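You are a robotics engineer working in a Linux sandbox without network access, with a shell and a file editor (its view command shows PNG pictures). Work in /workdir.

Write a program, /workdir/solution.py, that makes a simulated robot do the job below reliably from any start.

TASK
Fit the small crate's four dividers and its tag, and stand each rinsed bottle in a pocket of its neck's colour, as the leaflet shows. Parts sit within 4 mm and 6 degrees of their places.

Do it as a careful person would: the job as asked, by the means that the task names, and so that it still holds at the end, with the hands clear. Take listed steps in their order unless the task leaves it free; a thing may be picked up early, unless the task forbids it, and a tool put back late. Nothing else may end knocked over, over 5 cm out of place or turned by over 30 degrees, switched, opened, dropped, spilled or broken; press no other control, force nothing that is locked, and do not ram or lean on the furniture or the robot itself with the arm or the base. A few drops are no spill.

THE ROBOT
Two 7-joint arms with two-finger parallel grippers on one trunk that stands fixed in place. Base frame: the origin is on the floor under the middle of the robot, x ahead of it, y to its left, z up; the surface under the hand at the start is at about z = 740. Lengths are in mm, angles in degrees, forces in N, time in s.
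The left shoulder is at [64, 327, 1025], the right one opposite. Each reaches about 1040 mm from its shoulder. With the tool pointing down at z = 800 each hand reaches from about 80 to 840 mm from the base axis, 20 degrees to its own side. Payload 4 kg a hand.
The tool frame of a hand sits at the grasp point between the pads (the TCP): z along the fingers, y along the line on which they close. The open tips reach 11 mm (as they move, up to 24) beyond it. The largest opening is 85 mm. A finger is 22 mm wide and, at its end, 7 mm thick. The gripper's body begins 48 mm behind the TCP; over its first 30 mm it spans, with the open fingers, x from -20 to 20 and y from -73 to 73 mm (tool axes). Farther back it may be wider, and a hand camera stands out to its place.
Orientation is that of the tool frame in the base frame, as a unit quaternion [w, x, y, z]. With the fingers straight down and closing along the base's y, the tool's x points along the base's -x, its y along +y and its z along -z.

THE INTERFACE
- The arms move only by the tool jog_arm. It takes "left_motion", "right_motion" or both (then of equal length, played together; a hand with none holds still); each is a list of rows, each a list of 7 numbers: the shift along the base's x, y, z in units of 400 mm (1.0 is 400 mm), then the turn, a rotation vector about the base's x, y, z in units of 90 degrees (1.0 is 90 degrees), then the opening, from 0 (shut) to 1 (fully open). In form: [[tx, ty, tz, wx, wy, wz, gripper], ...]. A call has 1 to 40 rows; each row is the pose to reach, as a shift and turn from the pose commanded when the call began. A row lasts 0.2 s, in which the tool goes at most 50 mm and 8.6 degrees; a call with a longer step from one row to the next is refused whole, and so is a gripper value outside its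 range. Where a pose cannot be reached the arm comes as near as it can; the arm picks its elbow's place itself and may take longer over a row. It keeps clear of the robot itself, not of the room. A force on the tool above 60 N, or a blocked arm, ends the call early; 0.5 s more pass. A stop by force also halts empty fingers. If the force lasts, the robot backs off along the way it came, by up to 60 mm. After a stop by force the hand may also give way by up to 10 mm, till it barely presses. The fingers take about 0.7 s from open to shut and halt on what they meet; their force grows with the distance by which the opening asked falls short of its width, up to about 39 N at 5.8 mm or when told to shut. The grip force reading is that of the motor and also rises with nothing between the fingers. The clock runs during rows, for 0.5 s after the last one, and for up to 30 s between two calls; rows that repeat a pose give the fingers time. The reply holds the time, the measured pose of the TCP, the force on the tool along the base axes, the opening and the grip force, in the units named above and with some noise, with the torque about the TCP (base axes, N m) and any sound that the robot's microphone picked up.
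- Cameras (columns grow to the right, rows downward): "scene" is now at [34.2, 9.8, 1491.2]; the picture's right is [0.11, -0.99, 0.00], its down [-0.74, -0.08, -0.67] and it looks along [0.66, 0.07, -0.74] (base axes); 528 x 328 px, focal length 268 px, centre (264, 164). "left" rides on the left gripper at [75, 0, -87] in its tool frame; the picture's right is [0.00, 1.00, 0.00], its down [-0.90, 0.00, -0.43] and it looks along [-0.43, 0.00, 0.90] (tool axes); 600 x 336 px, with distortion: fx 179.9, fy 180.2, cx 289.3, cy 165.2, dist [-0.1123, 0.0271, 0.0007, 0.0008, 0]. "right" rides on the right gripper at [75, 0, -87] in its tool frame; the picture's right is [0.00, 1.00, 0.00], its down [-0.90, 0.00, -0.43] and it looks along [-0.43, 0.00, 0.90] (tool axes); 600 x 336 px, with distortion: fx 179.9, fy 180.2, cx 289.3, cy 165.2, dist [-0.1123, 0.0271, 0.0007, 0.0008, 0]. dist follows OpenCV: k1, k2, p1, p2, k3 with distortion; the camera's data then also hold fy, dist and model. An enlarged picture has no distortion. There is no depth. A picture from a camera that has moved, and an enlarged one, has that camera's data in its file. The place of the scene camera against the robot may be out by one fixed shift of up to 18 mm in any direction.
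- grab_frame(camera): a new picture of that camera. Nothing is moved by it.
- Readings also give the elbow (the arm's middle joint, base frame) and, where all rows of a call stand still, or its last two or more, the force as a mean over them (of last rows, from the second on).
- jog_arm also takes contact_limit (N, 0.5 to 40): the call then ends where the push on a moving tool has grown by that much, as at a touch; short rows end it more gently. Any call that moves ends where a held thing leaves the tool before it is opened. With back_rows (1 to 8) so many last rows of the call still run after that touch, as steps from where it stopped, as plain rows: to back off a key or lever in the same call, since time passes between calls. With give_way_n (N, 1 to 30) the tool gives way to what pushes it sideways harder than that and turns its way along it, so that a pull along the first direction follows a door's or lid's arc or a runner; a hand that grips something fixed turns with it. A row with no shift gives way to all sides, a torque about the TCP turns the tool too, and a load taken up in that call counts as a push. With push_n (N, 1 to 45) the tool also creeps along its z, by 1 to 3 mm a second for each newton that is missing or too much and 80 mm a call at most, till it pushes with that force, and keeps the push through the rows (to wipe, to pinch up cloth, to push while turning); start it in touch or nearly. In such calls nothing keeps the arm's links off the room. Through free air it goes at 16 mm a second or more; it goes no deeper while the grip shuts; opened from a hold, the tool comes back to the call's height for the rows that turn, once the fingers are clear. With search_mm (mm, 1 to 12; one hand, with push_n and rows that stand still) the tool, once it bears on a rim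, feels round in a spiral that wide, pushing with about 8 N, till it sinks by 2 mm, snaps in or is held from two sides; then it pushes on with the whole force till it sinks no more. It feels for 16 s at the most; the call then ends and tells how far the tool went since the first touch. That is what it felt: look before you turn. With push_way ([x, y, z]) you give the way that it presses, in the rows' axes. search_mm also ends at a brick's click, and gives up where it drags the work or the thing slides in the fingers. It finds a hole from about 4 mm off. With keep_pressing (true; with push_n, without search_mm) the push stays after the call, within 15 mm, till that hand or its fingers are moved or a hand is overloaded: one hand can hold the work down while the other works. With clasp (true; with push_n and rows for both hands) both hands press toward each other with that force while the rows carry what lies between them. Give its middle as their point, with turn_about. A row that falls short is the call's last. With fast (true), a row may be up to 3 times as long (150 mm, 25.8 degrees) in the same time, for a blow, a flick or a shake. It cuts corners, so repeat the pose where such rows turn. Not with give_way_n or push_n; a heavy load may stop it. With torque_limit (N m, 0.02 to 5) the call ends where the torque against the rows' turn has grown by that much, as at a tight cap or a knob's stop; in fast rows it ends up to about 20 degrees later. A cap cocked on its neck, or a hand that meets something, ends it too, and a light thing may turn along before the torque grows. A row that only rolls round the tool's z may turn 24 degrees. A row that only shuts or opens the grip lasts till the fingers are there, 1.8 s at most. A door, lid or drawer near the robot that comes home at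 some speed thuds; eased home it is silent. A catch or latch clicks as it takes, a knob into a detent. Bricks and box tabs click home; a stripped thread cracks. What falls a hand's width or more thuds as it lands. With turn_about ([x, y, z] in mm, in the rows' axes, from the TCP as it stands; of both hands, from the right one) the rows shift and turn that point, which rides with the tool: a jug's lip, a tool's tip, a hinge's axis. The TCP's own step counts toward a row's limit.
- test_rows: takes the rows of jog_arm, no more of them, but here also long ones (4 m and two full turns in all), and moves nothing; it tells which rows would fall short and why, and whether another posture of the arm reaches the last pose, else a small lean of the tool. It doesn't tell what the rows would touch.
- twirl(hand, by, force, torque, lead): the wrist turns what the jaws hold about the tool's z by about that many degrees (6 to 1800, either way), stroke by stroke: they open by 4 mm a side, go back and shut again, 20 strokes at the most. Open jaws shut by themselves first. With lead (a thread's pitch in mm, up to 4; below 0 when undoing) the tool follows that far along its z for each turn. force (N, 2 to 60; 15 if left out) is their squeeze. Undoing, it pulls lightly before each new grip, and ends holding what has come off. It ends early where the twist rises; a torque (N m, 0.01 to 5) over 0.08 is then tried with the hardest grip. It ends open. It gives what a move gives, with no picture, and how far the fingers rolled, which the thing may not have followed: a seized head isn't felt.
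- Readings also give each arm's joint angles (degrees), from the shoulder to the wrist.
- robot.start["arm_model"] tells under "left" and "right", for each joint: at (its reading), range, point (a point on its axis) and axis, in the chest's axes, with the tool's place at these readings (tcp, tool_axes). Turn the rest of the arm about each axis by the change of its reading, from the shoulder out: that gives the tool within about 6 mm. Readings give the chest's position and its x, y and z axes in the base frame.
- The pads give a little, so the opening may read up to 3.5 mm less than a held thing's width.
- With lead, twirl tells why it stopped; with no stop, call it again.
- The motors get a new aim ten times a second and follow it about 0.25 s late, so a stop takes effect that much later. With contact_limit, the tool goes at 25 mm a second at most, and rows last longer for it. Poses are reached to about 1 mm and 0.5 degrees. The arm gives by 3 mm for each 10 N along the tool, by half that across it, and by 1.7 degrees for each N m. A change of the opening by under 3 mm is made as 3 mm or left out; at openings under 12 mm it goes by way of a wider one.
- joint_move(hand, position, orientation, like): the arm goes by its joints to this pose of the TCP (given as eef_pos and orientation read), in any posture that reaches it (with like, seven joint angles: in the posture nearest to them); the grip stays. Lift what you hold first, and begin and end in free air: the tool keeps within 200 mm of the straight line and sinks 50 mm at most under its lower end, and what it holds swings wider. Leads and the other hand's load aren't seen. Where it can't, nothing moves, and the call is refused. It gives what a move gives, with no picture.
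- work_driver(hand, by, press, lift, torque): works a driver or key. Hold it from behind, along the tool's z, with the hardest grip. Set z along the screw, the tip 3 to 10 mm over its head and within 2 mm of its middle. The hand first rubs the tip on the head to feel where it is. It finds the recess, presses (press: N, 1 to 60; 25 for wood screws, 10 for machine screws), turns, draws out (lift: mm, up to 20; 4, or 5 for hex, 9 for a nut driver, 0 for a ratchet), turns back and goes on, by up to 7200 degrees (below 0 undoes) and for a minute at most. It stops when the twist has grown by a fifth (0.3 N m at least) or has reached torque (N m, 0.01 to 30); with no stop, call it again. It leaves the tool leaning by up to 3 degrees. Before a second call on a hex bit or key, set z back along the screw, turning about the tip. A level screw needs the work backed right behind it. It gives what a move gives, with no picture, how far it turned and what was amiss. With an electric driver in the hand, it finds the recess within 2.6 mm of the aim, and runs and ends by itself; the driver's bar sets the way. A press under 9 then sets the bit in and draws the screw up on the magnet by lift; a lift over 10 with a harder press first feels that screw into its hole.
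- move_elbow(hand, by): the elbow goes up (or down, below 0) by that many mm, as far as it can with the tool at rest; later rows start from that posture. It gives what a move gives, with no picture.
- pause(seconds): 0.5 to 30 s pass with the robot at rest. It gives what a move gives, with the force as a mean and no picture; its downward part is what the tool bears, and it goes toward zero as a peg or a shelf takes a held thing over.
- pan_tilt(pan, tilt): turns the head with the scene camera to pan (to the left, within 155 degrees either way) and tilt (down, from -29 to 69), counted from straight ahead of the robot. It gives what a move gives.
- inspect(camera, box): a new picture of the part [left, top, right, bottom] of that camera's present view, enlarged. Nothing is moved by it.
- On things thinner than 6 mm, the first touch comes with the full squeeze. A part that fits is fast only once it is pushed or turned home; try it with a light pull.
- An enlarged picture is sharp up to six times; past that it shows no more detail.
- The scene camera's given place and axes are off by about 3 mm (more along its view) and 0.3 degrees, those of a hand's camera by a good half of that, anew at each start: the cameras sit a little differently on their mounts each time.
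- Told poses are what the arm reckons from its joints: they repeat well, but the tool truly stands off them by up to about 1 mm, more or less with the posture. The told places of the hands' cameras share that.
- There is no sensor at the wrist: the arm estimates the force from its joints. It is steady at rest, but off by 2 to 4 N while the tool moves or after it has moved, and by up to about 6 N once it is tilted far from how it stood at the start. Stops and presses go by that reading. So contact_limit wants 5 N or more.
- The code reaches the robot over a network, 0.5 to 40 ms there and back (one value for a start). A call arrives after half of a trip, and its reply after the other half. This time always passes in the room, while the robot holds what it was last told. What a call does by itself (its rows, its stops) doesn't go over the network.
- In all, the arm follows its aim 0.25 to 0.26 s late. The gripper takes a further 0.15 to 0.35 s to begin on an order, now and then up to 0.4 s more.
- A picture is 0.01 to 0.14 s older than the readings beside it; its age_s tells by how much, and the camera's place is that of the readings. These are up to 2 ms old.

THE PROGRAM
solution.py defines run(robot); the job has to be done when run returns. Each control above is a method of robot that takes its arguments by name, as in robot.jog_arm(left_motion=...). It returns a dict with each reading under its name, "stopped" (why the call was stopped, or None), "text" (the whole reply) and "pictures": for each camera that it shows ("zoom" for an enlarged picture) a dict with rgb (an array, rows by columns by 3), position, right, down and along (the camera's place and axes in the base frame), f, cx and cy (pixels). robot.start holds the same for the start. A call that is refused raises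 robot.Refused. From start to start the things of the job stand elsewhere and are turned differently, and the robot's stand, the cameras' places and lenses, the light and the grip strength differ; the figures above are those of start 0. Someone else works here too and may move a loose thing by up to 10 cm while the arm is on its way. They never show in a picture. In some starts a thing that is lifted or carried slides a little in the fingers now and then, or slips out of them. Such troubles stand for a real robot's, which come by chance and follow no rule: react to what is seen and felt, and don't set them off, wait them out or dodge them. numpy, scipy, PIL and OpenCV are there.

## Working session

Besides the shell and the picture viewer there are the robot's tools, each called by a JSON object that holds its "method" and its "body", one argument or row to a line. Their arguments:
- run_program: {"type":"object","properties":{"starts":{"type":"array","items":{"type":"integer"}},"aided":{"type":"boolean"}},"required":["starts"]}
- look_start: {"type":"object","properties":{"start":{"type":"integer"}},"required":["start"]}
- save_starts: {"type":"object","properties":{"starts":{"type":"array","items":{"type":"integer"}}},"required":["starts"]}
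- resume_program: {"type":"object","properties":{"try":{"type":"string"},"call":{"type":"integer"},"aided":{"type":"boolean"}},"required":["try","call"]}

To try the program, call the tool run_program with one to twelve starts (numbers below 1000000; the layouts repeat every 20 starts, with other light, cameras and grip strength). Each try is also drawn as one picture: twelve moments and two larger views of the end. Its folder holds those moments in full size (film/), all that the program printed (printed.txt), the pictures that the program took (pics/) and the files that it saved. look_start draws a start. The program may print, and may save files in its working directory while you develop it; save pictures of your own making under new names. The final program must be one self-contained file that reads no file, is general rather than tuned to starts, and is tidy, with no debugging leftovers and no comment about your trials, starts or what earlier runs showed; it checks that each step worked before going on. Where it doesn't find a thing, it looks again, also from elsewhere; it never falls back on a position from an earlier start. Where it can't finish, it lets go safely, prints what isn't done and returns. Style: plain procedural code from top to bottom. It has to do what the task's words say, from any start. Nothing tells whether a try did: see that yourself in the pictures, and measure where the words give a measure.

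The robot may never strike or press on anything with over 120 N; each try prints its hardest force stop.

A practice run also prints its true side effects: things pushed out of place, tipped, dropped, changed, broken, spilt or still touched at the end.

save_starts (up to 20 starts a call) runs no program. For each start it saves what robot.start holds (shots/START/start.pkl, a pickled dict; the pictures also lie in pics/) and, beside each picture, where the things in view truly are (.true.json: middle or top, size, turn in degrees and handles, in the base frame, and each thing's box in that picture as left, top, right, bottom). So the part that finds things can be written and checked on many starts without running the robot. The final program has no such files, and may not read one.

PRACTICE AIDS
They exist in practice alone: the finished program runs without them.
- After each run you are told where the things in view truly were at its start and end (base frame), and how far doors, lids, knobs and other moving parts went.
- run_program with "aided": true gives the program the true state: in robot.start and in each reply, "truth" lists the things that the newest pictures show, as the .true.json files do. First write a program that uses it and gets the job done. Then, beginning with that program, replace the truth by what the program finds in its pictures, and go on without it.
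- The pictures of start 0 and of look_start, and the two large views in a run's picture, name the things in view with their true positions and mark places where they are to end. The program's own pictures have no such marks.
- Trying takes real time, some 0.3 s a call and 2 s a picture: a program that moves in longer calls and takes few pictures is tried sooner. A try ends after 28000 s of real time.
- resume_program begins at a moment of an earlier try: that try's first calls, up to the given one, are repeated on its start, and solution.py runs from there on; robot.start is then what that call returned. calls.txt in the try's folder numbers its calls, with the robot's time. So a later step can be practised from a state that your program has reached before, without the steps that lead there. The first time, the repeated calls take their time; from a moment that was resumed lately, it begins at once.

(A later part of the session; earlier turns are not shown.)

```bash
cd /workdir && cat src/d_2things.py src/d_3bottles.py src/d_4parts.py
```

```text
# ---------------------------------------------------------------------------- the crate in pictures

def crate_marks(view, place):
    """The rim's patches, the red between them, what lies past them and the panels under them, as the camera sees them."""
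    _, across, height = (view["position"] - at_height(place, RIM)) @ yawed(place[2])
    marks = []
    for y in (PATCH_Y, -PATCH_Y):
        away = np.sign(y - across)
        marks.append(("red", 1.0, [(k * PITCH, y, RIM) for k in range(-2, 3)]))
        if away * y > 0.0:
            marks.append(("red", -0.4, [(k * PITCH, y + 11.0 * away, RIM) for k in range(-2, 3)]))
        for k, colour in enumerate(COLOURS):
            run = (k - 1.5) * PITCH + np.array([-19.0, 0.0, 19.0])
            marks += [(colour, 1.0, [(x, y, RIM) for x in run]),
                      (colour, -0.4, [(x, y + past * away, RIM) for x in run for past in (11.0, 18.0)])]
            if abs(y - across) > 0.4 * height:
                marks.append((colour, 0.6, [(x, 0.96 * y - 3.0 * away, RIM - 30.0) for x in run]))
    return marks


def patch_edges():
    """Points on the edges of the rim's patches, the way out of the patch, and the colours on both sides."""
    edges = []
    for (k, colour), wall, side in itertools.product(enumerate(COLOURS), (1, -1), (1, -1)):
        x, y = (k - 1.5) * PITCH, wall * PATCH_Y
        edges += [((x + t, y + side * PATCH_HALF[1], RIM), (0, side, 0), colour, "") for t in np.linspace(-19, 19, 5)]
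        edges += [((x + side * PATCH_HALF[0], y + t, RIM), (side, 0, 0), colour, "red") for t in (-2.2, 0.0, 2.2)]
    return [np.array(column) for column in zip(*edges)]


def crate_outline(view, x):
    """The measures are the crate's x, y, yaw and height error, and perhaps the camera's six errors."""
    points, outward, inside, beyond = S["patch_edges"]
    outward = outward @ yawed(x[2]).T
    view = trued(view, x[4:]) if len(x) > 4 else view
    return view, placed(x, points) + x[3] * UP, np.cross(UP, outward), outward, inside, beyond


def rough_crate(view, near, reach, turn):
    place = search(view, crate_marks(view, near), near, reach, 4.0, near[2] + np.arange(-turn, turn + 1, 3.0))[0]
    return search(view, crate_marks(view, place), place, 30.0, 2.0, place[2] + np.arange(-4.0, 5.0))[0]


def find_crate(views, near, reach=0.0, turn=0.0):
    """The crate's place, sought within reach and turn of another, or None."""
    start = rough_crate(views[0], near, reach, turn) if reach else near
    x, doubt, agreeing = fit(views[-1:], crate_outline, [*start, 0.0], [4.0, 4.0, 2.0, 0.7], (4.0, 2.0, 1.5))
    S["last"] = x, doubt, agreeing
    return x[:3] if agreeing > 0.2 and max(doubt[:2]) < 0.6 and doubt[2] < 0.4 else None


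# ---------------------------------------------------------------------------- bottles in pictures

def on_bottle(view, middles, axes, spots):
    """Points on bottles, given the middles of their collars, and the ways out from their axes.

    A spot is a height, a radius and how far round it lies: from -1 to 1 on the side that the camera sees.
    """
    height, radius, fraction = np.array(spots, float).T[..., None]
    middles, axes = middles[..., None, :], axes[..., None, :]
    toward = np.cross(np.cross(axes, view["position"] - middles), axes) + 1e-6
    angle = fraction * np.arccos(np.minimum(radius / np.linalg.norm(toward, axis=-1, keepdims=True), 0.9))
    out = np.cos(angle) * unit(toward) + np.sin(angle) * np.cross(axes, unit(toward))
    return middles + (height - COLLAR_MIDDLE) * axes + radius * out, out


def bottle_outline(view, x, colour, axis):
    """The measures are the middle of the collar and a turn about the upright."""
    axis, arc = yawed(x[3]) @ axis, np.linspace(-0.8, 0.8, 9)
    edges = [(223.4, 17.4, f, 1) for f in arc] + [(187.2, 18.5, f, -1) for f in arc]
    edges += [(height, 18.25, f, 0) for height in (207.0, 211.0, 215.0, 219.0) for f in (1.0, -1.0)]
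    if axis[2] < 0.9:
        edges += [(height, BOTTLE_RADIUS, f, 0) for height in (43.0, 49.0, 55.0, 61.0) for f in (1.0, -1.0)]
    edges = np.array(edges)
    points, out = on_bottle(view, x[:3], axis, edges[:, :3])
    ring, inside = edges[:, 3:], np.where(edges[:, 0] > 100.0, colour, "yellow")
    return (view, points, np.where(ring != 0, np.cross(axis, out), axis), np.where(ring != 0, ring * axis, out),
            inside, np.full(len(edges), ""))


def bottle_match(view, colour, middles, axes):
    """How well the picture shows such bottles, up to 1: by the collar, and by the label too where they lie."""
    def seen(colour, heights, radius, fractions):
        spots = [(height, radius, f) for height in heights for f in fractions]
        return shows(view, colour, on_bottle(view, middles, axes, spots)[0]).mean(-1)

    collar = (seen(colour, (191.0, 200.0, 210.0, 220.0), COLLAR_RADIUS, (-0.7, -0.35, 0.0, 0.35, 0.7))
              - 0.4 * seen(colour, (195.0, 212.0), 23.0, (-1.0, 1.0)) - 0.4 * seen(colour, (180.0,), 19.0, (-0.4, 0.0, 0.4)))
    if axes[0, 2] > 0.9:
        return collar
    label = (seen("yellow", (41.0, 52.0, 63.0), BOTTLE_RADIUS, (-0.75, -0.4, 0.0, 0.4, 0.75))
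             - 0.4 * seen("yellow", (45.0, 59.0), 35.0, (-1.0, 1.0)) - 0.4 * seen("yellow", (26.0, 78.0), BOTTLE_RADIUS, (-0.3, 0.3)))
    return np.minimum((collar + label) / 2.0, 2.5 * np.minimum(collar, label))


def seek_bottles(view, colour, near, reach, axes, loose):
    """Bottles whose collars lie within reach of a point and at its height, give or take loose, and that point one of the ways.

    Each comes with the share of its outline that the picture shows.
    """
    step = np.clip(reach / 20.0, 1.0, 3.0)
    run = np.arange(-reach, reach + 0.1, step)
    middles = near + np.stack(np.meshgrid(run, run, 0.0), -1).reshape(-1, 3)
    upright = axes[0][2] > 0.9
    front = on_bottle(view, middles, axes[0], [(COLLAR_MIDDLE, COLLAR_RADIUS * upright, 0.0)])[0][:, 0]
    middles = middles[shows(view, colour, front) > 0.5]
    middles, axes = np.repeat(middles, len(axes), 0), np.tile(axes, (len(middles), 1))
    if not upright:
        label = on_bottle(view, middles, axes, [(42.0, BOTTLE_RADIUS, 0.0), (62.0, BOTTLE_RADIUS, 0.0)])[0]
        labelled = shows(view, "yellow", label).max(1, initial=0.0) > 0.5
        middles, axes = middles[labelled], axes[labelled]
    match = bottle_match(view, colour, middles, axes) if len(middles) else np.zeros(1)
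    found = []
    while len(found) < 6 and match.max() > 0.3:
        middle, axis = middles[match.argmax()], axes[match.argmax()]
        S["dbg"] = match.max()
        match[np.linalg.norm(middles - middle, axis=1) < min(35.0, reach / 3.0)] = 0.0
        x, _, agreeing = fit([view], lambda view, x: bottle_outline(view, x, colour, axis), [*middle, 0.0],
                             [4.0, 4.0, loose, 3.0], (4.0, 2.0, 1.2, 1.2))
        axis = yawed(x[3]) @ axis
        found.append(({"colour": colour, "foot": x[:3] - COLLAR_MIDDLE * axis, "axis": axis, "dbg": S["dbg"]}, agreeing))
    return sorted(found, key=lambda one: -one[1])


# ---------------------------------------------------------------------------- tub, rack, dividers and tag in pictures

def find_tub(view):
    """The tub's place by its rim, or None."""
    def rim(out, sides):
        (x, y), run = TUB_HALF + out, np.linspace(-0.7, 0.7, 6)
        return ([(side * x, t * y, TUB_RIM) for side in (1, -1) for t in run]
                + [(t * x, side * y, TUB_RIM) for side in sides for t in run])

    marks = [("teal", 1.0, rim(-5.0, (1, -1))), ("teal", -0.6, rim(5.0, (1,))), ("teal", -0.3, rim(14.0, (1,)))]
    place, match = search(view, marks, (560.0, -250.0), 380.0, 4.0, np.arange(-135.0, -44.0, 2.0))
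    return place if match > 0.6 else None


def find_rack(view):
    """The rack's place by its near side, which no divider hides, or None."""
    x, y = RACK_HALF
    run = np.linspace(-0.97 * x, 0.97 * x, 14)
    marks = [("brown", 1.0, [(t, 4.0 - y, RACK_TOP) for t in run] + [(t, -y, TABLE + 6.0) for t in run]),
             ("brown", -1.0, [(t, -y - 5.0, TABLE) for t in run]),
             ("brown", -2.0, [(side * (x + 5.0), -y, TABLE + h) for side in (1, -1) for h in (8.0, 22.0)])]
    place = search(view, marks, (450.0, 120.0), 320.0, 4.0, np.arange(-140.0, -39.0, 2.0))[0]
    place, match = search(view, marks, place, 20.0, 1.0, place[2] + np.arange(-3.0, 3.1, 0.5))
    return place if match > 0.5 else None


def top_run(length):
    """Places along a divider's top edge, clear of the long one's slots."""
    run = np.linspace(-length / 2 + 4.0, length / 2 - 4.0, 20)
    return run[abs(run - PITCH * np.round(run / PITCH)) > 7.0] if length == LONG else run


def rough_plate(view, length, near, top, reach):
    """The place near another at which a divider's top edge shows as a light line, and how well it does."""
    marks = [("light", 1.0, [(t, 0.0, top) for t in top_run(length)]),
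             ("light", -0.5, [(side * (length / 2 + t), 0.0, top) for side in (1, -1) for t in (1.0, 3.0, 6.0, 9.0)])]
    return search(view, marks, near, reach, 1.0, near[2] + np.arange(-3.0, 3.1, 0.5))


def plate_outline(view, x, length, top, ends):
    """The measures are the x, y and yaw of a divider's top edge. Its corners are cut off."""
    edges = [((t, side * THICK / 2, top), (1, 0, 0), (0, side, 0)) for t in top_run(length) for side in (1, -1)]
    run, _, height = (view["position"] - at_height(x, top)) @ yawed(x[2])
    for end in ends:
        low = length / 2 - end * run < height
        edges += [((end * (length / 2 - CORNER * (not low)), 0.0, top - CORNER * low), (0, 1, 0), (end, 0, 0))] * 4
    points, along, outward = (np.array(column, float) for column in zip(*edges))
    return (view, placed(x, points), along @ yawed(x[2]).T, outward @ yawed(x[2]).T,
            np.full(len(edges), "light"), np.full(len(edges), ""))


def rough_tag(view, near, top, reach):
    """The place near another at which the tag shows with its top at that height, and how well it does."""
    x = TAG_WIDTH / 2
    marks = [("blue", 1.0, [(t, 0.0, top - down) for t in (3.0 - x, 0.0, x - 3.0) for down in (3.0, 36.0, 44.0)]),
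             ("blue", -0.5, [(t, 0.0, top + 5.0) for t in (-15.0, 0.0, 15.0)]
              + [(side * (x + 3.0), 0.0, top - down) for side in (1, -1) for down in (5.0, 20.0, 40.0)])]
    return search(view, marks, near, reach, 1.5, near[2] + np.arange(-6.0, 6.1, 2.0))


def tag_outline(view, x, top):
    """The measures are the tag's x, y and yaw."""
    run, across, _ = (view["position"] - at_height(x, top)) @ yawed(x[2])
    edges = [((t, -np.sign(across) * THICK / 2, top), (1, 0, 0), (0, 0, 1)) for t in np.linspace(-19.0, 19.0, 8)]
    for side in (1, -1):
        y = np.sign(across) * np.sign(TAG_WIDTH / 2 - side * run) * THICK / 2
        edges += [((side * TAG_WIDTH / 2, y, top - down), (0, 0, 1), (side, 0, 0)) for down in np.linspace(7.0, 45.0, 6)]
    points, along, outward = (np.array(column, float) for column in zip(*edges))
    return (view, placed(x, points), along @ yawed(x[2]).T, outward @ yawed(x[2]).T,
            np.full(len(edges), "blue"), np.full(len(edges), ""))
```

```bash
cd /workdir && cat src/e_steps.py
```

```text
# ---------------------------------------------------------------------------- taking and putting

def holding(hand):
    load = S["load"][hand]
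    return load is not None and abs(opening(hand) - load["width"]) < max(1.5, 0.12 * load["width"])


def take(hand, what, grip, width):
    """Creep the last bit to a grip pose, shut the fingers and check what is between them."""
    move(hand, (grip[0] + 36.0 * unit(pose(hand)[0] - grip[0]), grip[1]), step=30.0)
    if feel(hand, grip):
        raise Setback(f"something is in the way of {what}")
    wide = S["grip"][hand]
    set_grip(hand, 0.0)
    S["load"][hand] = {"what": what, "width": width, "wide": wide, "trail": [pose(hand)]}
    if not holding(hand):
        raise Setback(f"{what} is not between the fingers")


def carry(hand, *poses, step=35.0):
    load = S["load"][hand]
    for goal in poses:
        move(hand, goal, step=step)
        load["trail"].append(goal)
        if not holding(hand):
            raise Setback(f"{load['what']} left the fingers")


def release(hand, away):
    """Open the fingers and draw them straight away."""
    set_grip(hand, S["load"][hand]["wide"])
    S["load"][hand] = None
    move(hand, shifted(hand, away), step=30.0)


def lower_in(hand, entry, depth, slack, nudges):
    """Lower the load from the entry pose by depth, or to a touch within slack of that.

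    Where it lands on a rim instead, it is lifted and tried again a little to the side.
    """
    for nudge in nudges:
        p, R = entry[0] + nudge, entry[1]
        move(hand, (p, R), step=20.0)
        touched = feel(hand, (p - UP * depth, R), first=26.0, last=14.0)
        if not holding(hand):
            raise Setback(f"{S['load'][hand]['what']} left the fingers")
        if not touched or pose(hand)[0][2] < p[2] - depth + slack:
            return
        move(hand, (p, R), step=20.0)
    raise Setback(f"{S['load'][hand]['what']} does not go in")


def press_home(hand, what, top, R):
    """Press on a part's top edge with shut fingers and tell by the touch that it is down."""
    tips = np.array([[x, 0.0, TIP] for x in (-11.0, 11.0)]) @ R.T
    goal = top - tips[tips[:, 2].argmin()] * [0.0, 0.0, 1.0] - tips.mean(0) * [1.0, 1.0, 0.0]
    set_grip(hand, 0.0)
    move(hand, (at_height(goal, pose(hand)[0][2]), R))
    touched = feel(hand, (goal - UP * 12.0, R), limit=10.0, last=20.0)
    proud = pose(hand)[0][2] - goal[2]
    move(hand, shifted(hand, UP * 30.0))
    if not touched or proud > 3.5:
        raise Setback(f"{what} is not seated")


# ---------------------------------------------------------------------------- truing the cameras

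def calibrate(hand):
    """Look at the crate with the hand rolled three ways, and learn how its camera sits on its mount."""
    middle = at_height(W["crate"], RIM)
    toward = heading(middle - S["arm"][hand]["shoulder"])
    options = list(itertools.product((0, 14, 27, 40), (175.0, 215.0, 260.0), (0, -30, 30), (0, -40, 40)))
    routes = []
    for tilt, back, swivel, first in options:
        R = pointing(toward + swivel, tilt)
        routes.append([(middle - back * R[:, 2], R @ yawed(first + roll)) for roll in (-80.0, 0.0, 80.0)])
    costs = [tilt / 2.0 + (back - 175.0) / 5.0 + (abs(swivel) + abs(first)) / 20.0 for tilt, back, swivel, first in options]
    looks = []
    for goal in routes[begin_route(hand, "a view of the crate", routes, costs, FULL_OPENING)]:
        move(hand, goal)
        looks.append(crate_pictures(hand))
    true_hand_camera(hand, looks)
    go_home(hand)


# ---------------------------------------------------------------------------- bringing the crate into reach

def reach_left_over(crates):
    """For rows of crate places: how much of the arms' reach is left at the hardest job."""
    middle, along = crates[:, 0] + 1j * crates[:, 1], np.exp(1j * np.radians(crates[:, 2]))

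    def left_over(hand, spot, height, lean, tilts):
        shoulder, tilts = S["arm"][hand]["shoulder"], np.radians(tilts)[:, None]
        wrist = spot + lean * WRIST_BACK * np.sin(tilts)
        rise_of_wrist = height + WRIST_BACK * np.cos(tilts) - shoulder[2]
        span = np.hypot(abs(wrist - complex(*shoulder[:2])), rise_of_wrist)
        return np.minimum(WRIST_REACH - span, W["left_bound"] - 75.0 - wrist.imag).max(0)

    left = [left_over("left", middle + offset * along, PLATE_CARRY, along * lean, PLATE_TILTS)
            for offset, lean in ((0.0, 1.0), (-PITCH, 1j), (PITCH, 1j))]
    for corner in (1.5 + 0.5j, 1.5 - 0.5j, -1.5 + 0.5j, -1.5 - 0.5j):
        spot = middle + corner * PITCH * along
        inward = complex(*S["arm"]["left"]["shoulder"][:2]) - spot
        left.append(left_over("left", spot, BOTTLE_CARRY, inward / abs(inward), [BOTTLE_TILTS[-1] - 5.0]))
    left.append(np.maximum(*[left_over(hand, middle + HOLDER_X * along, TAG_CARRY, along, TAG_TILTS)
                             for hand in HANDS]))
    return np.min(left, axis=0)


def room_for_crate(crates):
    """For rows of crate places: how far its outline keeps from the table's ends and each other thing."""
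    edge = np.linspace(-1.0, 1.0, 9)
    outline = np.concatenate([edge * CRATE_HALF[0] + side * 1j * CRATE_HALF[1] for side in (1, -1)]
                             + [side * CRATE_HALF[0] + 1j * edge[1:-1] * CRATE_HALF[1] for side in (1, -1)])
    flat = (crates[:, :1] + 1j * crates[:, 1:2]) + outline * np.exp(1j * np.radians(crates[:, 2:]))
    points = np.stack([flat.real, flat.imag, np.full(flat.shape, TABLE + 20.0)], -1)
    gaps = ([wall_distance(points) - 30.0] + [bottle_distance(points, bottle) for bottle in W["bottles"]]
            + [box_distance(points, *box) for name, box in W["boxes"].items() if name != "crate"])
    return np.stack(gaps, 1).min(2)


def better_crate_places():
    """Places to which the crate can be slid and where the jobs are in reach, with their costs."""
    crate = W["crate"]
    changes = np.array(list(itertools.product(range(-200, 21, 10), range(-160, 161, 20), range(-105, 106, 15))))
    left = reach_left_over(crate + changes)
    useful = left > reach_left_over(crate[None])[0] + 10.0
    changes, left = changes[useful], left[useful]
    if len(changes) == 0:
        return [], []
    way = np.min([room_for_crate(crate + f * changes) for f in np.linspace(0.125, 1.0, 8)], axis=0)
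    costs = (np.hypot(changes[:, 0], changes[:, 1]) / 20.0 + abs(changes[:, 2]) / 10.0
             + 2.0 * np.maximum(0.0, 25.0 - left) + np.maximum(0.0, 30.0 - way).max(1))
    fit = np.flatnonzero((way >= np.minimum(12.0, room_for_crate(crate[None]) - 1.0)).all(1))
    fit = fit[np.argsort(costs[fit])[:6]]
    return crate + changes[fit], costs[fit]


def wall_grip(crate, spot, yaw, lift=0.0):
    return placed(crate, [*spot, RIM - 4.0 + lift]), pointing(crate[2] + yaw)


def bring_crate_into_reach():
    """Where some job in the crate would be out of reach, take it by a wall and slide it nearer."""
    if any("side" in bottle for bottle in W["bottles"]) or reach_left_over(W["crate"][None])[0] >= 0.0:
        return
    crate = W["crate"]
    spots = [((x * PITCH, y * WALL_MIDDLE), yaw) for x in (-1.5, -0.5, 0.5, 1.5) for y in (1, -1) for yaw in (0, 180)]
    options, routes, costs = [], [], []
    for (goal, cost), (spot, yaw) in itertools.product(zip(*better_crate_places()), spots):
        options.append((goal, spot, yaw))
        routes.append([wall_grip(crate, spot, yaw, 140.0)]
                      + [wall_grip(crate + f * (goal - crate), spot, yaw) for f in np.linspace(0.0, 1.0, 5)]
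                      + [wall_grip(goal, spot, yaw, 60.0)])
        costs.append(cost + abs(spot[0]) / 10.0)
    if not routes:
        return
    goal, spot, yaw = options[begin_route("left", "the crate's wall", routes, costs, 36.0)]
    see_crate("left")
    crate = W["crate"]
    move("left", wall_grip(crate, spot, yaw, 50.0))
    take("left", "the crate's wall", wall_grip(crate, spot, yaw), WALL_THICK)
    S["load"]["left"]["trail"] = []
    move("left", wall_grip(crate, spot, yaw, 6.0))
    goal[2] = crate[2] + wrapped(goal[2] - crate[2])
    count = math.ceil(max(np.hypot(*(goal - crate)[:2]) / 10.0, abs(goal[2] - crate[2]) / 3.5))
    slide = [wall_grip(crate + k / count * (goal - crate), spot, yaw, 6.0) for k in range(1, count + 1)]
    stopped = send("left", slide + [wall_grip(goal, spot, yaw, lift) for lift in (6.0, 3.0, 0.0)], contact_limit=20.0)
    release("left", UP * 140.0)
    if stopped:
        raise Setback("the crate met something while it was slid")
    set_crate(goal)
    see_crate("left")


# ---------------------------------------------------------------------------- the dividers

def groove(length, offset):
    """Where a divider belongs: x, y and yaw."""
    x, y, _ = placed(W["crate"], [offset, 0.0, 0.0])
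    return np.array([x, y, W["crate"][2] + (0.0 if length == LONG else 90.0)])


def along_line(place, z, yaw, tilt):
    """The tool over a plate's middle and in its plane, turned the way that is nearer to yaw."""
    return at_height(place, z), pointing(place[2] + 180.0 * round((yaw - place[2]) / 180.0), tilt)


def plate_route(plate, target, yaws, tilt, height):
    """Look, over the rack, grip, lifted, carried, over the groove, lowered."""
    lowest = FLOOR + PLATE_GRIP if plate["length"] == LONG else FLOOR + DIVIDER_HEIGHT + TIP + 6.0
    return ([along_line(plate["place"], RACK_FLOOR + DIVIDER_HEIGHT + 155.0, yaws[0], 0.0)]
            + [along_line(plate["place"], z, yaws[0], tilt)
               for z in (RACK_FLOOR + PLATE_GRIP + 50.0, RACK_FLOOR + PLATE_GRIP, height)]
            + [along_line(target, z, yaws[1], tilt) for z in (height, PLATE_CARRY, lowest)])


def plate_cost(routes, length):
    """What speaks against routes for the divider that hangs from the hand."""
    P, R = sampled([route[3:6] for route in routes])
    along = np.cross(R[..., 1], UP)
    points = np.stack([P + t * along - UP * drop for t in np.linspace(-length / 2, length / 2, 11)
                       for drop in (0.0, 50.0, PLATE_GRIP)], -2)
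    return penalty(clearance(points, 3.0, None).min(1), 6.0, 30.0)


def fit_divider(length, offset):
    what = "the long divider" if length == LONG else "a short divider"
    bring_crate_into_reach()
    if divider_is_in(length, offset):
        return
    target = groove(length, offset)
    options = [(plate, (plate["place"][2] + first, target[2] + second), tilt, height)
               for plate in W["plates"] if plate["length"] == length
               for first in (0.0, 180.0) for second in (0.0, 180.0)
               for tilt in PLATE_TILTS for height in (PLATE_CARRY, PLATE_CARRY + 112.0)
               if abs(wrapped(plate["place"][2] + first - target[2] - second)) < 150.0]
    if not options:
        raise Setback(f"{what} is not in the rack")
    routes = [plate_route(option[0], target, *option[1:]) for option in options]
    costs = plate_cost(routes, length) + [abs(tilt) / 2.0 + (height - PLATE_CARRY) / 8.0 for _, _, tilt, height in options]
    plate, yaws, tilt, height = options[begin_route("left", what, routes, costs, PLATE_OPENING)]

    see_plate("left", plate)
    route = plate_route(plate, target, yaws, tilt, height)
    move("left", route[1])
    take("left", what, route[2], THICK - 0.3)
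    carry("left", *route[3:6])
    W["plates"] = [one for one in W["plates"] if one is not plate]

    see_crate("left")
    target = groove(length, offset)
    entry = along_line(target, PLATE_CARRY, yaws[1], tilt)
    nudges = np.array(NUDGES) @ yawed(target[2]).T
    lower_in("left", entry, entry[0][2] - route[6][0][2] + (3.0 if length == LONG else 0.0), 22.0, nudges)
    release("left", UP * (FLOOR + DIVIDER_HEIGHT + TIP + 25.0 - pose("left")[0][2]))
    press_home("left", what, at_height(target, FLOOR + DIVIDER_HEIGHT), entry[1])
    move("left", route[5])
    see_crate("left")
    if not see_divider_in("left", length, offset):
        raise Setback(f"{what} is not in its grooves")


# ---------------------------------------------------------------------------- the bottles

def level_path(start, goal, spare):
    """The corners of a level path for a carried bottle, round those that stand."""
    shoulder = S["arm"]["left"]["shoulder"][:2]
    ends = np.array([start[:2], goal[:2]])
    grid = np.mgrid[220:900:40, -300:600:40].reshape(2, -1).T
    out = np.linalg.norm(grid - shoulder, axis=1)
    usable = ((out > 260.0) & (out < np.linalg.norm(ends - shoulder, axis=1).max())
              & (grid[:, 0] < ends[:, 0].max() + 30.0) & (grid[:, 1] < W["left_bound"] - 110.0))
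    nodes = np.vstack([ends, grid[usable]])
    gap = np.full((len(nodes), len(nodes)), 999.0)
    for bottle in W["bottles"]:
        if bottle is not spare and is_upright(bottle):
            gap = np.minimum(gap, segment_distance(bottle["foot"][:2], nodes[:, None], nodes[None]))
    cost = (np.linalg.norm(nodes[:, None] - nodes[None], axis=-1) + 60.0
            + 10.0 * penalty(gap, 56.0, 68.0) + 4.0 * np.maximum(0.0, 90.0 - gap))
    total, before = dijkstra(cost, indices=1, return_predecessors=True)
    if total[0] > 10.0 * UNFIT:
        raise Setback("the bottles leave no way through")
    path = [0]
    while path[-1] != 1:
        path.append(before[path[-1]])
    return nodes[path]


def delivery(corners, target, yaws, tilt):
    """The poses along a level path, turning evenly from one yaw to the other, and down to the target."""
    run = np.cumsum([0.0, *np.linalg.norm(np.diff(corners, axis=0), axis=1)])
    turned = yaws[0] + wrapped(yaws[1] - yaws[0]) * run / max(run[-1], 1.0)
    return ([(at_height(corner, BOTTLE_CARRY), pointing(yaw, tilt)) for corner, yaw in zip(corners, turned)]
            + [(target + UP * COLLAR_GRIP, pointing(turned[-1], tilt))])


def outward(point):
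    return heading(point - S["arm"]["left"]["shoulder"])


def collar_look(foot, R):
    """A pose over an upright bottle from which the hand's camera sees the collar from the side."""
    ahead = np.cross(R[:, 1], -UP)
    offset = R @ CAMERA @ ahead
    shift = max(0.0, 65.0 - offset) if offset > 40.0 else -70.0 - offset
    return foot + (COLLAR_GRIP + 70.0) * UP + shift * ahead, R


def grip_collar(bottle, R):
    grip = bottle["foot"] + COLLAR_GRIP * bottle["axis"]
    move("left", (grip + 70.0 * UP, R))
    take("left", f"the {bottle['colour']} bottle", (grip, R), 2 * COLLAR_RADIUS)


def take_by_collar(bottle, target, yaws, strictness):
    """Take an upright bottle so that it can go on to the target; return the yaws and tilt for that."""
    what = f"the {bottle['colour']} bottle"
    corners = level_path(bottle["foot"], target, bottle)
    options, routes, costs = [], [], []
    for first, second, tilt in itertools.product(yaws, SWIVELS, BOTTLE_TILTS):
        p, R = bottle["foot"] + COLLAR_GRIP * bottle["axis"], pointing(first, tilt)
        options.append(((first, outward(target) + second), tilt))
        way = delivery(corners, target, *options[-1])
        routes.append([collar_look(bottle["foot"], R), (p + 70.0 * UP, R), (p, R), *way,
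                       (way[-1][0] + 70.0 * UP, way[-1][1]), collar_look(target, way[-1][1])])
        costs.append(tilt / 3.0 + abs(second) / 20.0 + strictness * abs(first - yaws[0]))
    chosen = options[begin_route("left", what, routes, costs, COLLAR_OPENING, bottle)]
    see_bottle("left", bottle)
    grip_collar(bottle, pointing(chosen[0][0], chosen[1]))
    S["load"]["left"].update(bottle=bottle, tilt=chosen[1])
    return chosen


def bottle_cost(routes, bottle):
    """What speaks against routes for the bottle that the hand holds by its body."""
    P, R = sampled([route[2:] for route in routes])
    axes = np.array([route[1][1].T @ bottle["axis"] for route in routes])
    heights = np.array([20.0, 60.0, 100.0, 140.0, 180.0, 215.0]) - BODY_GRIP
    points = P[..., None, :] + heights[:, None] * np.einsum("nkij,nj->nki", R, axes)[..., None, :]
    gap = np.minimum(clearance(points, BOTTLE_RADIUS, bottle), low_clearance(points, BOTTLE_RADIUS))
    return penalty(gap.min(1), 8.0, 25.0)


def upending_route(bottle, side, spot, yaw):
    """Look, grip, lifted and held out upright, for a lying bottle."""
    p, across = bottle["foot"] + BODY_GRIP * bottle["axis"], np.cross(UP, bottle["axis"])
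    off_middle = np.dot(p - at_height(W["boxes"]["tub"][0], p[2]), across)
    lean = 0.12 * np.sign(off_middle) if 80.0 < abs(off_middle) < 170.0 else 0.0     # away from the tub's wall
    R = frame(lean * across - UP, side * bottle["axis"])
    return [(p - 150.0 * R[:, 2] + 20.0 * R[:, 0], R), (p - BODY_SHORT * R[:, 2], R), (at_height(p, HAND_OVER), R),
            (at_height(spot, HAND_OVER), frame(yawed(yaw)[:, 0], side * UP))]


def hold_out_upright(bottle):
    """The right hand takes a lying bottle and holds it out upright; return the yaw of its fingers."""
    what = f"the lying {bottle['colour']} bottle"
    options = list(itertools.product((1, -1), itertools.product((380, 450, 520), (-40, -110, -180, -250)), (70, 90, 110)))
    routes = [upending_route(bottle, *option) for option in options]
    spans = [wrist_span("left", at_height(spot, BOTTLE_CARRY), pointing(yaw - 90.0, 12.0)) for _, spot, yaw in options]
    costs = (bottle_cost(routes, bottle) + penalty(WRIST_REACH + 20.0 - np.array(spans), 0.0, 70.0)
             + [8.0 * (side < 0) for side, _, _ in options])
    routes = [route + [(route[-1][0] - 100.0 * route[-1][1][:, 2], route[-1][1])] for route in routes]
    side, spot, yaw = options[begin_route("right", what, routes, costs, BODY_OPENING, bottle)]

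    see_bottle("right", bottle)
    route = upending_route(bottle, side, spot, yaw)
    move("right", (route[1][0] - 70.0 * route[1][1][:, 2], route[1][1]))
    take("right", what, route[1], 2 * BOTTLE_RADIUS)
    carry("right", *route[2:])
    p, R = pose("right")
    bottle["axis"] = side * R[:, 0]
    bottle["foot"] = p + BODY_SHORT * R[:, 2] - BODY_GRIP * bottle["axis"]
    return yaw


def set_bottle_down(bottle, target, R, nudges):
    """Lower the bottle that the left hand holds over the target until it stands, and let go."""
    lower_in("left", (at_height(target, BOTTLE_CARRY), R), BOTTLE_CARRY - target[2] - COLLAR_GRIP + 6.0, 34.0, nudges)
    bottle.update(foot=at_height(pose("left")[0], target[2]), axis=UP)
    release("left", UP * 70.0)


def centre_in_pocket(bottle, side, R):
    """Look where a bottle stands in its pocket, and lift it to the middle while it is off."""
    for _ in range(6):
        move("left", collar_look(bottle["foot"], R))
        see_bottle_in_crate("left", bottle)
        miss = at_height(pocket(W["crate"], bottle["colour"], side) - bottle["foot"], 0.0)
        if np.linalg.norm(miss) > 16.0:
            raise Setback(f"the {bottle['colour']} bottle does not stand in its pocket")
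        bottle["side"] = side
        if np.linalg.norm(miss) < CENTRED:
            return
        grip_collar(bottle, R)
        grip = pose("left")[0]
        move("left", (grip + 6.0 * UP, R), (grip + 6.0 * UP + miss, R))
        feel("left", (grip + miss - 3.0 * UP, R), last=9.0)
        bottle["foot"] = bottle["foot"] + miss
        release("left", UP * 70.0)
    raise Setback(f"the {bottle['colour']} bottle does not stay in the middle of its pocket")


def free_spot(bottle):
    """A clear place on which to stand a bottle: between things, so that the table is sure to be there."""
    spots = np.mgrid[200:900:15, -100:600:15, int(TABLE):int(TABLE) + 1].reshape(3, -1).T.astype(float)
    spots = spots[Delaunay(W["ground"]).find_simplex(spots[:, :2]) >= 0]
    room = [wall_distance(spots) - 30.0] + [box_distance(spots, *box) - 20.0 for box in W["boxes"].values()]
    room += [bottle_distance(spots + 25.0 * UP, one) for one in W["bottles"] if one is not bottle]
    out = np.linalg.norm((spots - S["arm"]["left"]["shoulder"])[:, :2], axis=1)
    worth = np.minimum(np.min(room, axis=0), 110.0) - 0.5 * np.maximum(0.0, abs(out - 480.0) - 130.0)
    if worth.max() < BOTTLE_RADIUS + 10.0:
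        raise Setback("there is no room on the table for a bottle")
    return spots[worth.argmax()]


def stand_on_table(bottle, target, yaws, tilt):
    carry("left", *delivery(level_path(pose("left")[0], target, bottle), target, yaws, tilt)[:-1])
    set_bottle_down(bottle, target, pose("left")[1], np.zeros((1, 3)))


def make_room():
    """Stand the bottle that is nearest to where a hand found no way somewhere else."""
    crowded, W["crowded"] = W["crowded"], []
    loose = [bottle for bottle in W["bottles"] if is_upright(bottle) and "side" not in bottle]
    gaps = [np.linalg.norm(crowded - bottle["foot"][:2], axis=1).min() for bottle in loose]
    near = [k for k in np.argsort(gaps) if 25.0 < gaps[k] < 220.0]
    if near:
        bottle = loose[near[0]]
        target = free_spot(bottle)
        stand_on_table(bottle, target, *take_by_collar(bottle, target, outward(bottle["foot"]) + SWIVELS, 0.05))


def crate_bottle(colour, rank):
    """Stand a bottle in the far (rank 0) or the near (rank 1) pocket of its colour."""
    bring_crate_into_reach()
    sides = sorted((1, -1), key=lambda side: -np.linalg.norm(pocket(W["crate"], colour, side) - S["arm"]["left"]["shoulder"]))
    mine = [bottle for bottle in W["bottles"] if bottle["colour"] == colour]
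    free = [side for side in sides if all(bottle.get("side") != side for bottle in mine)]
    if len(free) < 2 - rank:
        return
    waiting = sorted((bottle for bottle in mine if "side" not in bottle), key=is_upright)
    if not waiting:
        raise Setback(f"no {colour} bottle is to be seen")
    bottle, side = waiting[-1], free[0]
    target = pocket(W["crate"], colour, side)

    if is_upright(bottle):
        yaws, tilt = take_by_collar(bottle, target, outward(bottle["foot"]) + SWIVELS, 0.05)
    else:
        rise("left")
        if np.linalg.norm(pose("left")[0][:2] - S["arm"]["right"]["shoulder"][:2]) < 650.0:
            go_home("left")
        yaws = hold_out_upright(bottle) - 90.0 + np.array([0, -12, 12])
        yaws, tilt = take_by_collar(bottle, target, yaws, 1.5)
        S["load"]["right"]["wide"] = FULL_OPENING
        release("right", -100.0 * pose("right")[1][:, 2])
    carry("left", *delivery(level_path(pose("left")[0], target, bottle), target, yaws, tilt)[:-1])

    see_crate("left")
    target = pocket(W["crate"], colour, side)
    set_bottle_down(bottle, target, pointing(yaws[1], tilt), 2.5 * np.array(NUDGES) @ yawed(W["crate"][2]).T)
    centre_in_pocket(bottle, side, pointing(yaws[1], tilt))
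    go_home("right")


# ---------------------------------------------------------------------------- the tag

def edge_grip(place, z, toward, tilt):
    """The tool at the tag's edges, its fingers leaning toward that heading; under 0 the camera is behind."""
    yaw = place[2] + 90.0 + 180.0 * round((toward - place[2] - 90.0) / 180.0)
    return at_height(place, z) - 3.0 * yawed(yaw)[:, 0], pointing(yaw + 180.0 * (tilt < 0), tilt)


def holder():
    x, y, _ = placed(W["crate"], [HOLDER_X, 0.0, 0.0])
    return np.array([x, y, W["crate"][2] + 90.0])


def tag_route(toward, tilt):
    """Look, grip, lifted, beside the crate, off the holder, lowered."""
    p, R = edge_grip(W["tag"], RACK_FLOOR + TAG_GRIP, toward, tilt)
    over, out = edge_grip(holder(), TAG_CARRY, W["crate"][2] + 180.0, tilt), yawed(W["crate"][2])[:, 0]
    return [(p - 90.0 * R[:, 2], R), (p, R), (at_height(p, CLUTTER_TOP + 50.0), R),
            (at_height(over[0], CLUTTER_TOP + 50.0) + 30.0 * out, over[1]), (over[0] + 12.0 * out, over[1]),
            (at_height(over[0], HOLDER_FLOOR + TAG_GRIP + 5.0), over[1])]


def fit_tag():
    what = "the tag"
    if W["tag"] is None:
        raise Setback("the tag is not to be seen")
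    if np.linalg.norm(W["tag"][:2] - holder()[:2]) < 15.0:
        return
    for hand in HANDS:
        go_home(hand)
    options = [(W["tag"][2] + turn, sign * tilt) for turn in (90.0, -90.0) for sign in (-1, 1) for tilt in TAG_TILTS
               if abs(wrapped(W["tag"][2] + turn - W["crate"][2] - 180.0)) < 150.0]
    routes = [tag_route(*option) for option in options]
    routes = [route[:2] + [within_reach_of_either(goal) for goal in route[2:4]] + route[4:] for route in routes]
    costs = [abs(tilt) / 4.0 for _, tilt in options]
    hand = min(HANDS, key=lambda hand: choose(hand, routes, costs, TAG_OPENING)[2])
    toward, tilt = options[begin_route(hand, what, routes, costs, TAG_OPENING)]

    see_tag(hand)
    route = tag_route(toward, tilt)
    take(hand, what, route[1], TAG_WIDTH)
    carry(hand, *[within_reach(hand, *goal) for goal in route[2:4]], route[4])

    see_crate(hand)
    entry = edge_grip(holder(), HOLDER_TOP + TAG_GRIP + 7.0, W["crate"][2] + 180.0, tilt)
    move(hand, (entry[0] + 8.0 * yawed(W["crate"][2])[:, 0], entry[1]), step=20.0)
    nudges = np.array(NUDGES) @ yawed(holder()[2]).T
    lower_in(hand, entry, entry[0][2] - route[5][0][2], 10.0, 0.7 * nudges)
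    release(hand, UP * 40.0)
    press_home(hand, what, at_height(holder(), HOLDER_FLOOR + TAG_HEIGHT), entry[1])
    W["tag"] = holder()


def within_reach_of_either(goal):
    return min((within_reach(hand, *goal) for hand in HANDS), key=lambda near: np.linalg.norm(near[0] - goal[0]))


# ---------------------------------------------------------------------------- the job

def put_back(hand):
    """Return what the hand holds to where it came from, or stand a bottle on the table."""
    load = S["load"][hand]
    if "bottle" in load:
        target = free_spot(load["bottle"])
        yaws = heading(np.cross(pose(hand)[1][:, 1], -UP)), outward(target)
        move(hand, (at_height(pose(hand)[0], BOTTLE_CARRY), pose(hand)[1]))
        stand_on_table(load["bottle"], target, yaws, load["tilt"])
    elif load["trail"]:
        move(hand, *load["trail"][:0:-1], step=30.0)
        feel(hand, load["trail"][0])


def let_go(hand):
    if S["load"][hand] is not None:
        release(hand, UP * 60.0)


def clear_hands():
    """Leave both hands empty and out of the way, whatever went before."""
    for hand in HANDS:
        steps = [put_back] if holding(hand) and not (hand == "left" and holding("right")) else []
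        for step in steps + [let_go, go_home]:
            try:
                step(hand)
            except (Setback, S["robot"].Refused) as trouble:
                print(f"While clearing the {hand} hand: {trouble}")


def attempt(what, step, *arguments):
    """Do a step; after a setback, clear the hands, look at everything anew and try again."""
    for _ in range(5):
        try:
            if W["stale"]:
                survey()
            if len(W["crowded"]):
                make_room()
            step(*arguments)
            return True
        except (Setback, S["robot"].Refused) as trouble:
            print(f"Setback with {what}: {trouble}")
            clear_hands()
            W["stale"] = True
    return False


def run(robot):
    S.update(robot=robot, now=robot.start, load=dict.fromkeys(HANDS), grip=dict.fromkeys(HANDS, FULL_OPENING),
             arm={hand: read_arm_model(robot.start, hand) for hand in HANDS}, aim={})
    for hand in HANDS:
        note_aim(hand)
    begin_seeing()
    clear_hands()
    steps = [(f"the {hand} camera", calibrate, hand) for hand in HANDS] + [("the long divider", fit_divider, LONG, 0.0)]
    steps += [(f"short divider {k + 1}", fit_divider, SHORT, (k - 1) * PITCH) for k in range(3)]
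    steps += [(f"{colour} bottle {rank + 1}", crate_bottle, colour, rank) for colour in COLOURS for rank in (0, 1)]
    steps += [("the tag", fit_tag)]
    undone = [step[0] for step in steps if not attempt(*step)]
    clear_hands()
    print("Not done: " + ", ".join(undone) if undone else "The dividers, the bottles and the tag are in the crate.")
```

```bash
cd /workdir && cat src/b_plan.py
```

```text
# ---------------------------------------------------------------------------- the arms' model

def read_arm_model(start, hand):
    model = start["arm_model"][hand]
    chest, axes = np.array(start["chest position"]), np.array(start["chest axes"]).T
    spin = np.array([np.cross(np.eye(3), axis) for axis in unit(np.array(model["axis"]) @ axes.T)])
    points = np.array(model["point"]) @ axes.T + chest
    return {"at": np.array(model["at"]), "range": np.array(model["range"]), "points": points,
            "axes": unit(np.array(model["axis"]) @ axes.T), "spin": spin, "spin2": spin @ spin,
            "tcp": axes @ model["tcp"] + chest, "tool": axes @ np.array(model["tool_axes"]).T,
            "shoulder": at_height(points[0], points[1][2])}


def forward(hand, q):
    """For rows of joint angles: the TCP, the tool's frame, and each joint's point and axis."""
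    arm = S["arm"][hand]
    change = np.radians(np.atleast_2d(q) - arm["at"])[..., None, None]
    turns = np.eye(3) + np.sin(change) * arm["spin"] + (1 - np.cos(change)) * arm["spin2"]
    R, t = np.tile(np.eye(3), (len(turns), 1, 1)), np.zeros((len(turns), 3))
    points, axes = np.zeros((2, len(turns), 7, 3))
    for j in range(7):
        points[:, j], axes[:, j] = R @ arm["points"][j] + t, R @ arm["axes"][j]
        R = R @ turns[:, j]
        t = points[:, j] - R @ arm["points"][j]
    return R @ arm["tcp"] + t, R @ arm["tool"], points, axes


def inverse(hand, p, R, q, rounds):
    """Joint angles near q for the poses, by least motion as in jog_arm, and how far they miss."""
    low, high = S["arm"][hand]["range"].T
    for _ in range(rounds):
        tcp, tool, points, axes = forward(hand, q)
        error = np.hstack([(p - tcp) / 300.0, np.radians(turn_between(tool, R))])
        jacobian = np.concatenate([np.cross(axes, tcp[:, None] - points) / 300.0, axes], 2)
        square = jacobian.transpose(0, 2, 1) @ jacobian + 1e-3 * np.eye(6)
        change = (jacobian @ np.linalg.solve(square, error[..., None]))[..., 0]
        change *= np.minimum(1.0, 0.5 / (abs(change).max(1, keepdims=True) + 1e-9))
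        q = np.clip(q + np.degrees(change), low, high)
    return q, 300.0 * np.linalg.norm(error, axis=1)


def hand_balls(width):
    """Balls (x, y, z, radius) in the tool's frame that enclose the hand; the first six are its fingers."""
    pairs = [(0, width / 2 + 4, 12, 10), (0, width / 2 + 7, -10, 12), (0, width / 2 + 20, -36, 14),
             (0, 52, -70, 18), (0, 20, -66, 21), (58, 25, -150, 25)]
    single = [(-38, 0, -96, 19), (-38, 0, -122, 19), (82, 0, -104, 27), (0, 0, -115, 41),
              (0, 0, -165, 41), (0, 0, -215, 41), (0, 0, -262, 45), (0, 0, -WRIST_BACK, 50)]
    return np.array([(x, side * y, z, r) for x, y, z, r in pairs for side in (1, -1)] + single, float)


def balls_at(p, R, balls):
    return p[..., None, :] + balls[:, :3] @ np.swapaxes(R, -1, -2)


def link_balls(points):
    """Middles of balls of radius 50 along the upper arm and the forearm."""
    shoulder, elbow, wrist = points[:, 1], points[:, 3], points[:, 5]
    return np.stack([shoulder + f * (elbow - shoulder) for f in (0.4, 0.6, 0.8, 1.0)]
                    + [elbow + f * (wrist - elbow) for f in (0.25, 0.5, 0.75)], 1)


def arm_balls(hand, q, width):
    """Middles and radii of the balls that enclose a whole arm."""
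    tcp, tool, points, _ = forward(hand, q)
    balls = hand_balls(width)
    return (np.concatenate([balls_at(tcp, tool, balls), link_balls(points)], 1),
            np.concatenate([balls[:, 3], np.full(7, 50.0)]))


# ---------------------------------------------------------------------------- choosing routes

def penalty(margin, hard, soft):
    """0 where the margin is ample, growing as it shrinks, and unfit under the hard bound."""
    return 30.0 * np.clip((soft - margin) / (soft - hard), 0.0, 3.0) ** 2 + UNFIT * (margin < hard)


def is_upright(bottle):
    return bottle["axis"][2] > 0.9


def bottle_distance(points, bottle):
    foot, axis = bottle["foot"], bottle["axis"]
    body = segment_distance(points, foot + 25.0 * axis, foot + 125.0 * axis) - BOTTLE_RADIUS
    neck = segment_distance(points, foot + 125.0 * axis, foot + 213.0 * axis) - COLLAR_RADIUS - 3.0
    return np.minimum(body, neck)


def wall_distance(points):
    """Walls stand left of and behind the table, no nearer than the things on it."""
    return np.minimum(W["left_bound"] - points[..., 1], W["far_bound"] - points[..., 0])


def clearance(points, radii, spare):
    """How far the balls keep from the standing bottles, the walls and the robot's mast."""
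    gap = np.minimum(wall_distance(points), np.linalg.norm(points[..., :2], axis=-1) - 110.0)
    for bottle in W["bottles"]:
        if bottle is not spare and is_upright(bottle):
            gap = np.minimum(gap, bottle_distance(points, bottle))
    return (gap - radii).min(-1)


def low_clearance(points, radii):
    """How far the balls keep from the table, the crate, the rack and the tub."""
    gap = points[..., 2] - TABLE
    for place, half, top in W["boxes"].values():
        gap = np.minimum(gap, box_distance(points, place, half, top))
    return (gap - radii).min(-1)


def posture_cost(hand, q, width):
    """What speaks against postures: joints near their ends, links near the room or the other arm."""
    low, high = S["arm"][hand]["range"].T
    points, radii = arm_balls(hand, q, width)
    theirs, their_radii = arm_balls(other(hand), joints(other(hand)), opening(other(hand)))
    apart = np.linalg.norm(points[:, :, None] - theirs[0], axis=-1) - radii[:, None] - their_radii
    return (penalty(np.minimum(q - low, high - q).min(1), 4.0, 20.0)
            + 0.5 * np.minimum(penalty(abs(q[:, 5]), 0.0, 20.0), 60.0)
            + penalty(clearance(points[:, -7:], radii[-7:], None), 0.0, 40.0)
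            + penalty(points[:, -7:, 2].min(1) - 50.0 - RIM, 0.0, 40.0)
            + penalty(apart.min((1, 2)), 15.0, 50.0))


def wrist_span(hand, p, R):
    return np.linalg.norm(p - WRIST_BACK * R[..., 2] - S["arm"][hand]["shoulder"], axis=-1)


def within_reach(hand, p, R):
    """The pose, drawn level toward the shoulder as far as the arm's length asks."""
    out = p - WRIST_BACK * R[:, 2] - S["arm"][hand]["shoulder"]
    level = np.hypot(out[0], out[1])
    allowed = math.sqrt(max((WRIST_REACH - 15.0) ** 2 - out[2] ** 2, 100.0 ** 2))
    return p - at_height(out, 0.0) * max(0.0, 1.0 - allowed / level), R


def raised(hand, p, R):
    """The pose, lifted until the whole hand is over everything on the table."""
    balls = hand_balls(FULL_OPENING)
    lowest = (balls_at(p, R, balls)[:, 2] - balls[:, 3]).min()
    return within_reach(hand, p + UP * max(0.0, CLUTTER_TOP + 10.0 - lowest), R)


def sampled(routes):
    """Routes of equally many poses, filled in with poses along their straight moves."""
    P = np.array([[p for p, _ in route] for route in routes])
    R = np.array([[r for _, r in route] for route in routes])
    places, frames = [P[:, 0]], [R[:, 0]]
    for k in range(1, P.shape[1]):
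        shift, turn = P[:, k] - P[:, k - 1], turn_between(R[:, k - 1], R[:, k])
        count = math.ceil(max(np.linalg.norm(shift, axis=1).max() / 35.0,
                              np.linalg.norm(turn, axis=1).max() / 12.0, 0.1))
        for f in np.arange(1, count + 1) / count:
            places.append(P[:, k - 1] + f * shift)
            frames.append(turn_by(f * turn) @ R[:, k - 1])
    return np.stack(places, 1), np.stack(frames, 1)


def hand_cost(hand, routes, width, spare=None):
    """What speaks against routes, as far as the hand alone tells."""
    P, R = sampled(routes)
    balls = hand_balls(width)
    points = balls_at(P, R, balls)
    return (penalty(clearance(points, balls[:, 3], spare).min(1), 1.0, 18.0)
            + penalty(low_clearance(points[..., 6:, :], balls[6:, 3]).min(1), 1.0, 12.0)
            + penalty(WRIST_REACH + 12.0 - wrist_span(hand, P, R).max(1), 0.0, 45.0))


def swing_cost(hand, start, goals):
    """What speaks against going by the joints from one posture to each of the goals."""
    q = (start + np.linspace(0.05, 1.0, 14)[:, None, None] * (goals - start)).reshape(-1, 7)
    points, radii = arm_balls(hand, q, FULL_OPENING)
    cost = (posture_cost(hand, q, FULL_OPENING)
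            + penalty((points[..., 2] - radii).min(1) - CLUTTER_TOP, -20.0, 0.0)
            + penalty((wall_distance(points) - radii).min(1), -10.0, 10.0))
    return cost.reshape(14, -1).max(0) + abs(goals - start).max(1) / 15.0


def seeds(hand, p, R):
    """Postures to search from: the elbow up and swung to either side, the hand rolled both ways."""
    out = p - WRIST_BACK * R[:, 2] - S["arm"][hand]["shoulder"]
    toward = heading(out) * (-1.0 if hand == "left" else 1.0)
    return [[toward + swing, 25.0, 1.2 * swing, 85.0, 0.0, 65.0, roll]
            for swing in (-35.0, 0.0, 25.0, 50.0) for roll in (-110.0, 0.0, 110.0)]


def choose(hand, routes, costs, width, spare=None):
    """The best of the routes: its number, the posture in which to come down to it and its cost."""
    routes = [[raised(hand, *route[0])] + route for route in routes]
    costs = np.asarray(costs, float) + hand_cost(hand, routes, width, spare)
    best = None, None, UNFIT
    for batch in np.array_split(np.argsort(costs), math.ceil(len(costs) / 24))[:5]:
        if costs[batch[0]] >= best[2]:
            break
        starts = [[joints(hand)] + seeds(hand, *routes[i][0]) for i in batch]
        which = np.repeat(np.arange(len(batch)), len(starts[0]))
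        P, R = sampled([routes[i] for i in batch])
        first, miss = inverse(hand, P[which, 0], R[which, 0], np.concatenate(starts), 25)
        which, first = which[miss < 2.0], first[miss < 2.0]
        if len(which) == 0:
            continue
        q, worst = first, np.zeros(len(which))
        for k in range(P.shape[1]):
            q, miss = inverse(hand, P[which, k], R[which, k], q, 3)
            worst = np.maximum(worst, posture_cost(hand, q, width) + UNFIT * (miss > 4.0))
        coming = np.minimum(swing_cost(hand, joints(hand), first), 15.0 + swing_cost(hand, HOME, first))
        total = costs[batch[which]] + worst + coming
        k = total.argmin()
        if total[k] < best[2]:
            best = int(batch[which[k]]), first[k], total[k]
    return best


def swing(hand, goal, splits=2):
    """Go to a posture by the joints, in shorter legs if the robot refuses the whole."""
    start = joints(hand)
    if abs(goal - start).max() < 1.5:
        return
    tcp, tool, _, _ = forward(hand, goal)
    x, y, z, w = Rotation.from_matrix(tool[0]).as_quat()
    try:
        reply = call("joint_move", hand=hand, position=tcp[0].tolist(), like=goal.tolist(),
                     orientation=[float(w), float(x), float(y), float(z)])
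    except S["robot"].Refused as refusal:
        if splits == 0:
            raise Setback(str(refusal))
        swing(hand, (start + goal) / 2, splits - 1)
        swing(hand, goal, splits - 1)
        return
    note_aim(hand, None if reply["stopped"] else (tcp[0], tool[0]))
    if reply["stopped"]:
        raise Setback(reply["stopped"])


def rise(hand):
    """Lift the hand over everything on the table."""
    goal = raised(hand, *pose(hand))
    if np.linalg.norm(goal[0] - pose(hand)[0]) > 8.0:
        move(hand, goal)


def go_home(hand):
    if abs(joints(hand) - HOME).max() > 25.0 or np.linalg.norm(pose(hand)[0] - forward(hand, HOME)[0][0]) > 10.0:
        rise(hand)
        if joints(hand)[1] < -25.0:        # the upper arm leans out: raise it before it swings round
            swing(hand, joints(hand) + (HOME - joints(hand)) * [0.25, 0.85, 0.25, 0.25, 0.25, 0.25, 0.25])
        swing(hand, HOME)


def begin_route(hand, what, routes, costs, width, spare=None):
    """Choose among the routes, bring the hand to the first pose of the best and return its number."""
    rise(hand)
    best, posture, _ = choose(hand, routes, costs, width, spare)
    if best is None:
        W["crowded"] = np.array([p[:2] for p, _ in routes[0] if p[2] < CLUTTER_TOP]).reshape(-1, 2)
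        raise Setback(f"the {hand} hand has no clear way to {what}")
    if swing_cost(hand, joints(hand), posture[None])[0] > 15.0 + swing_cost(hand, HOME, posture[None])[0]:
        swing(hand, HOME)
    set_grip(hand, width)
    swing(hand, posture)
    move(hand, routes[best][0])
    return best
```

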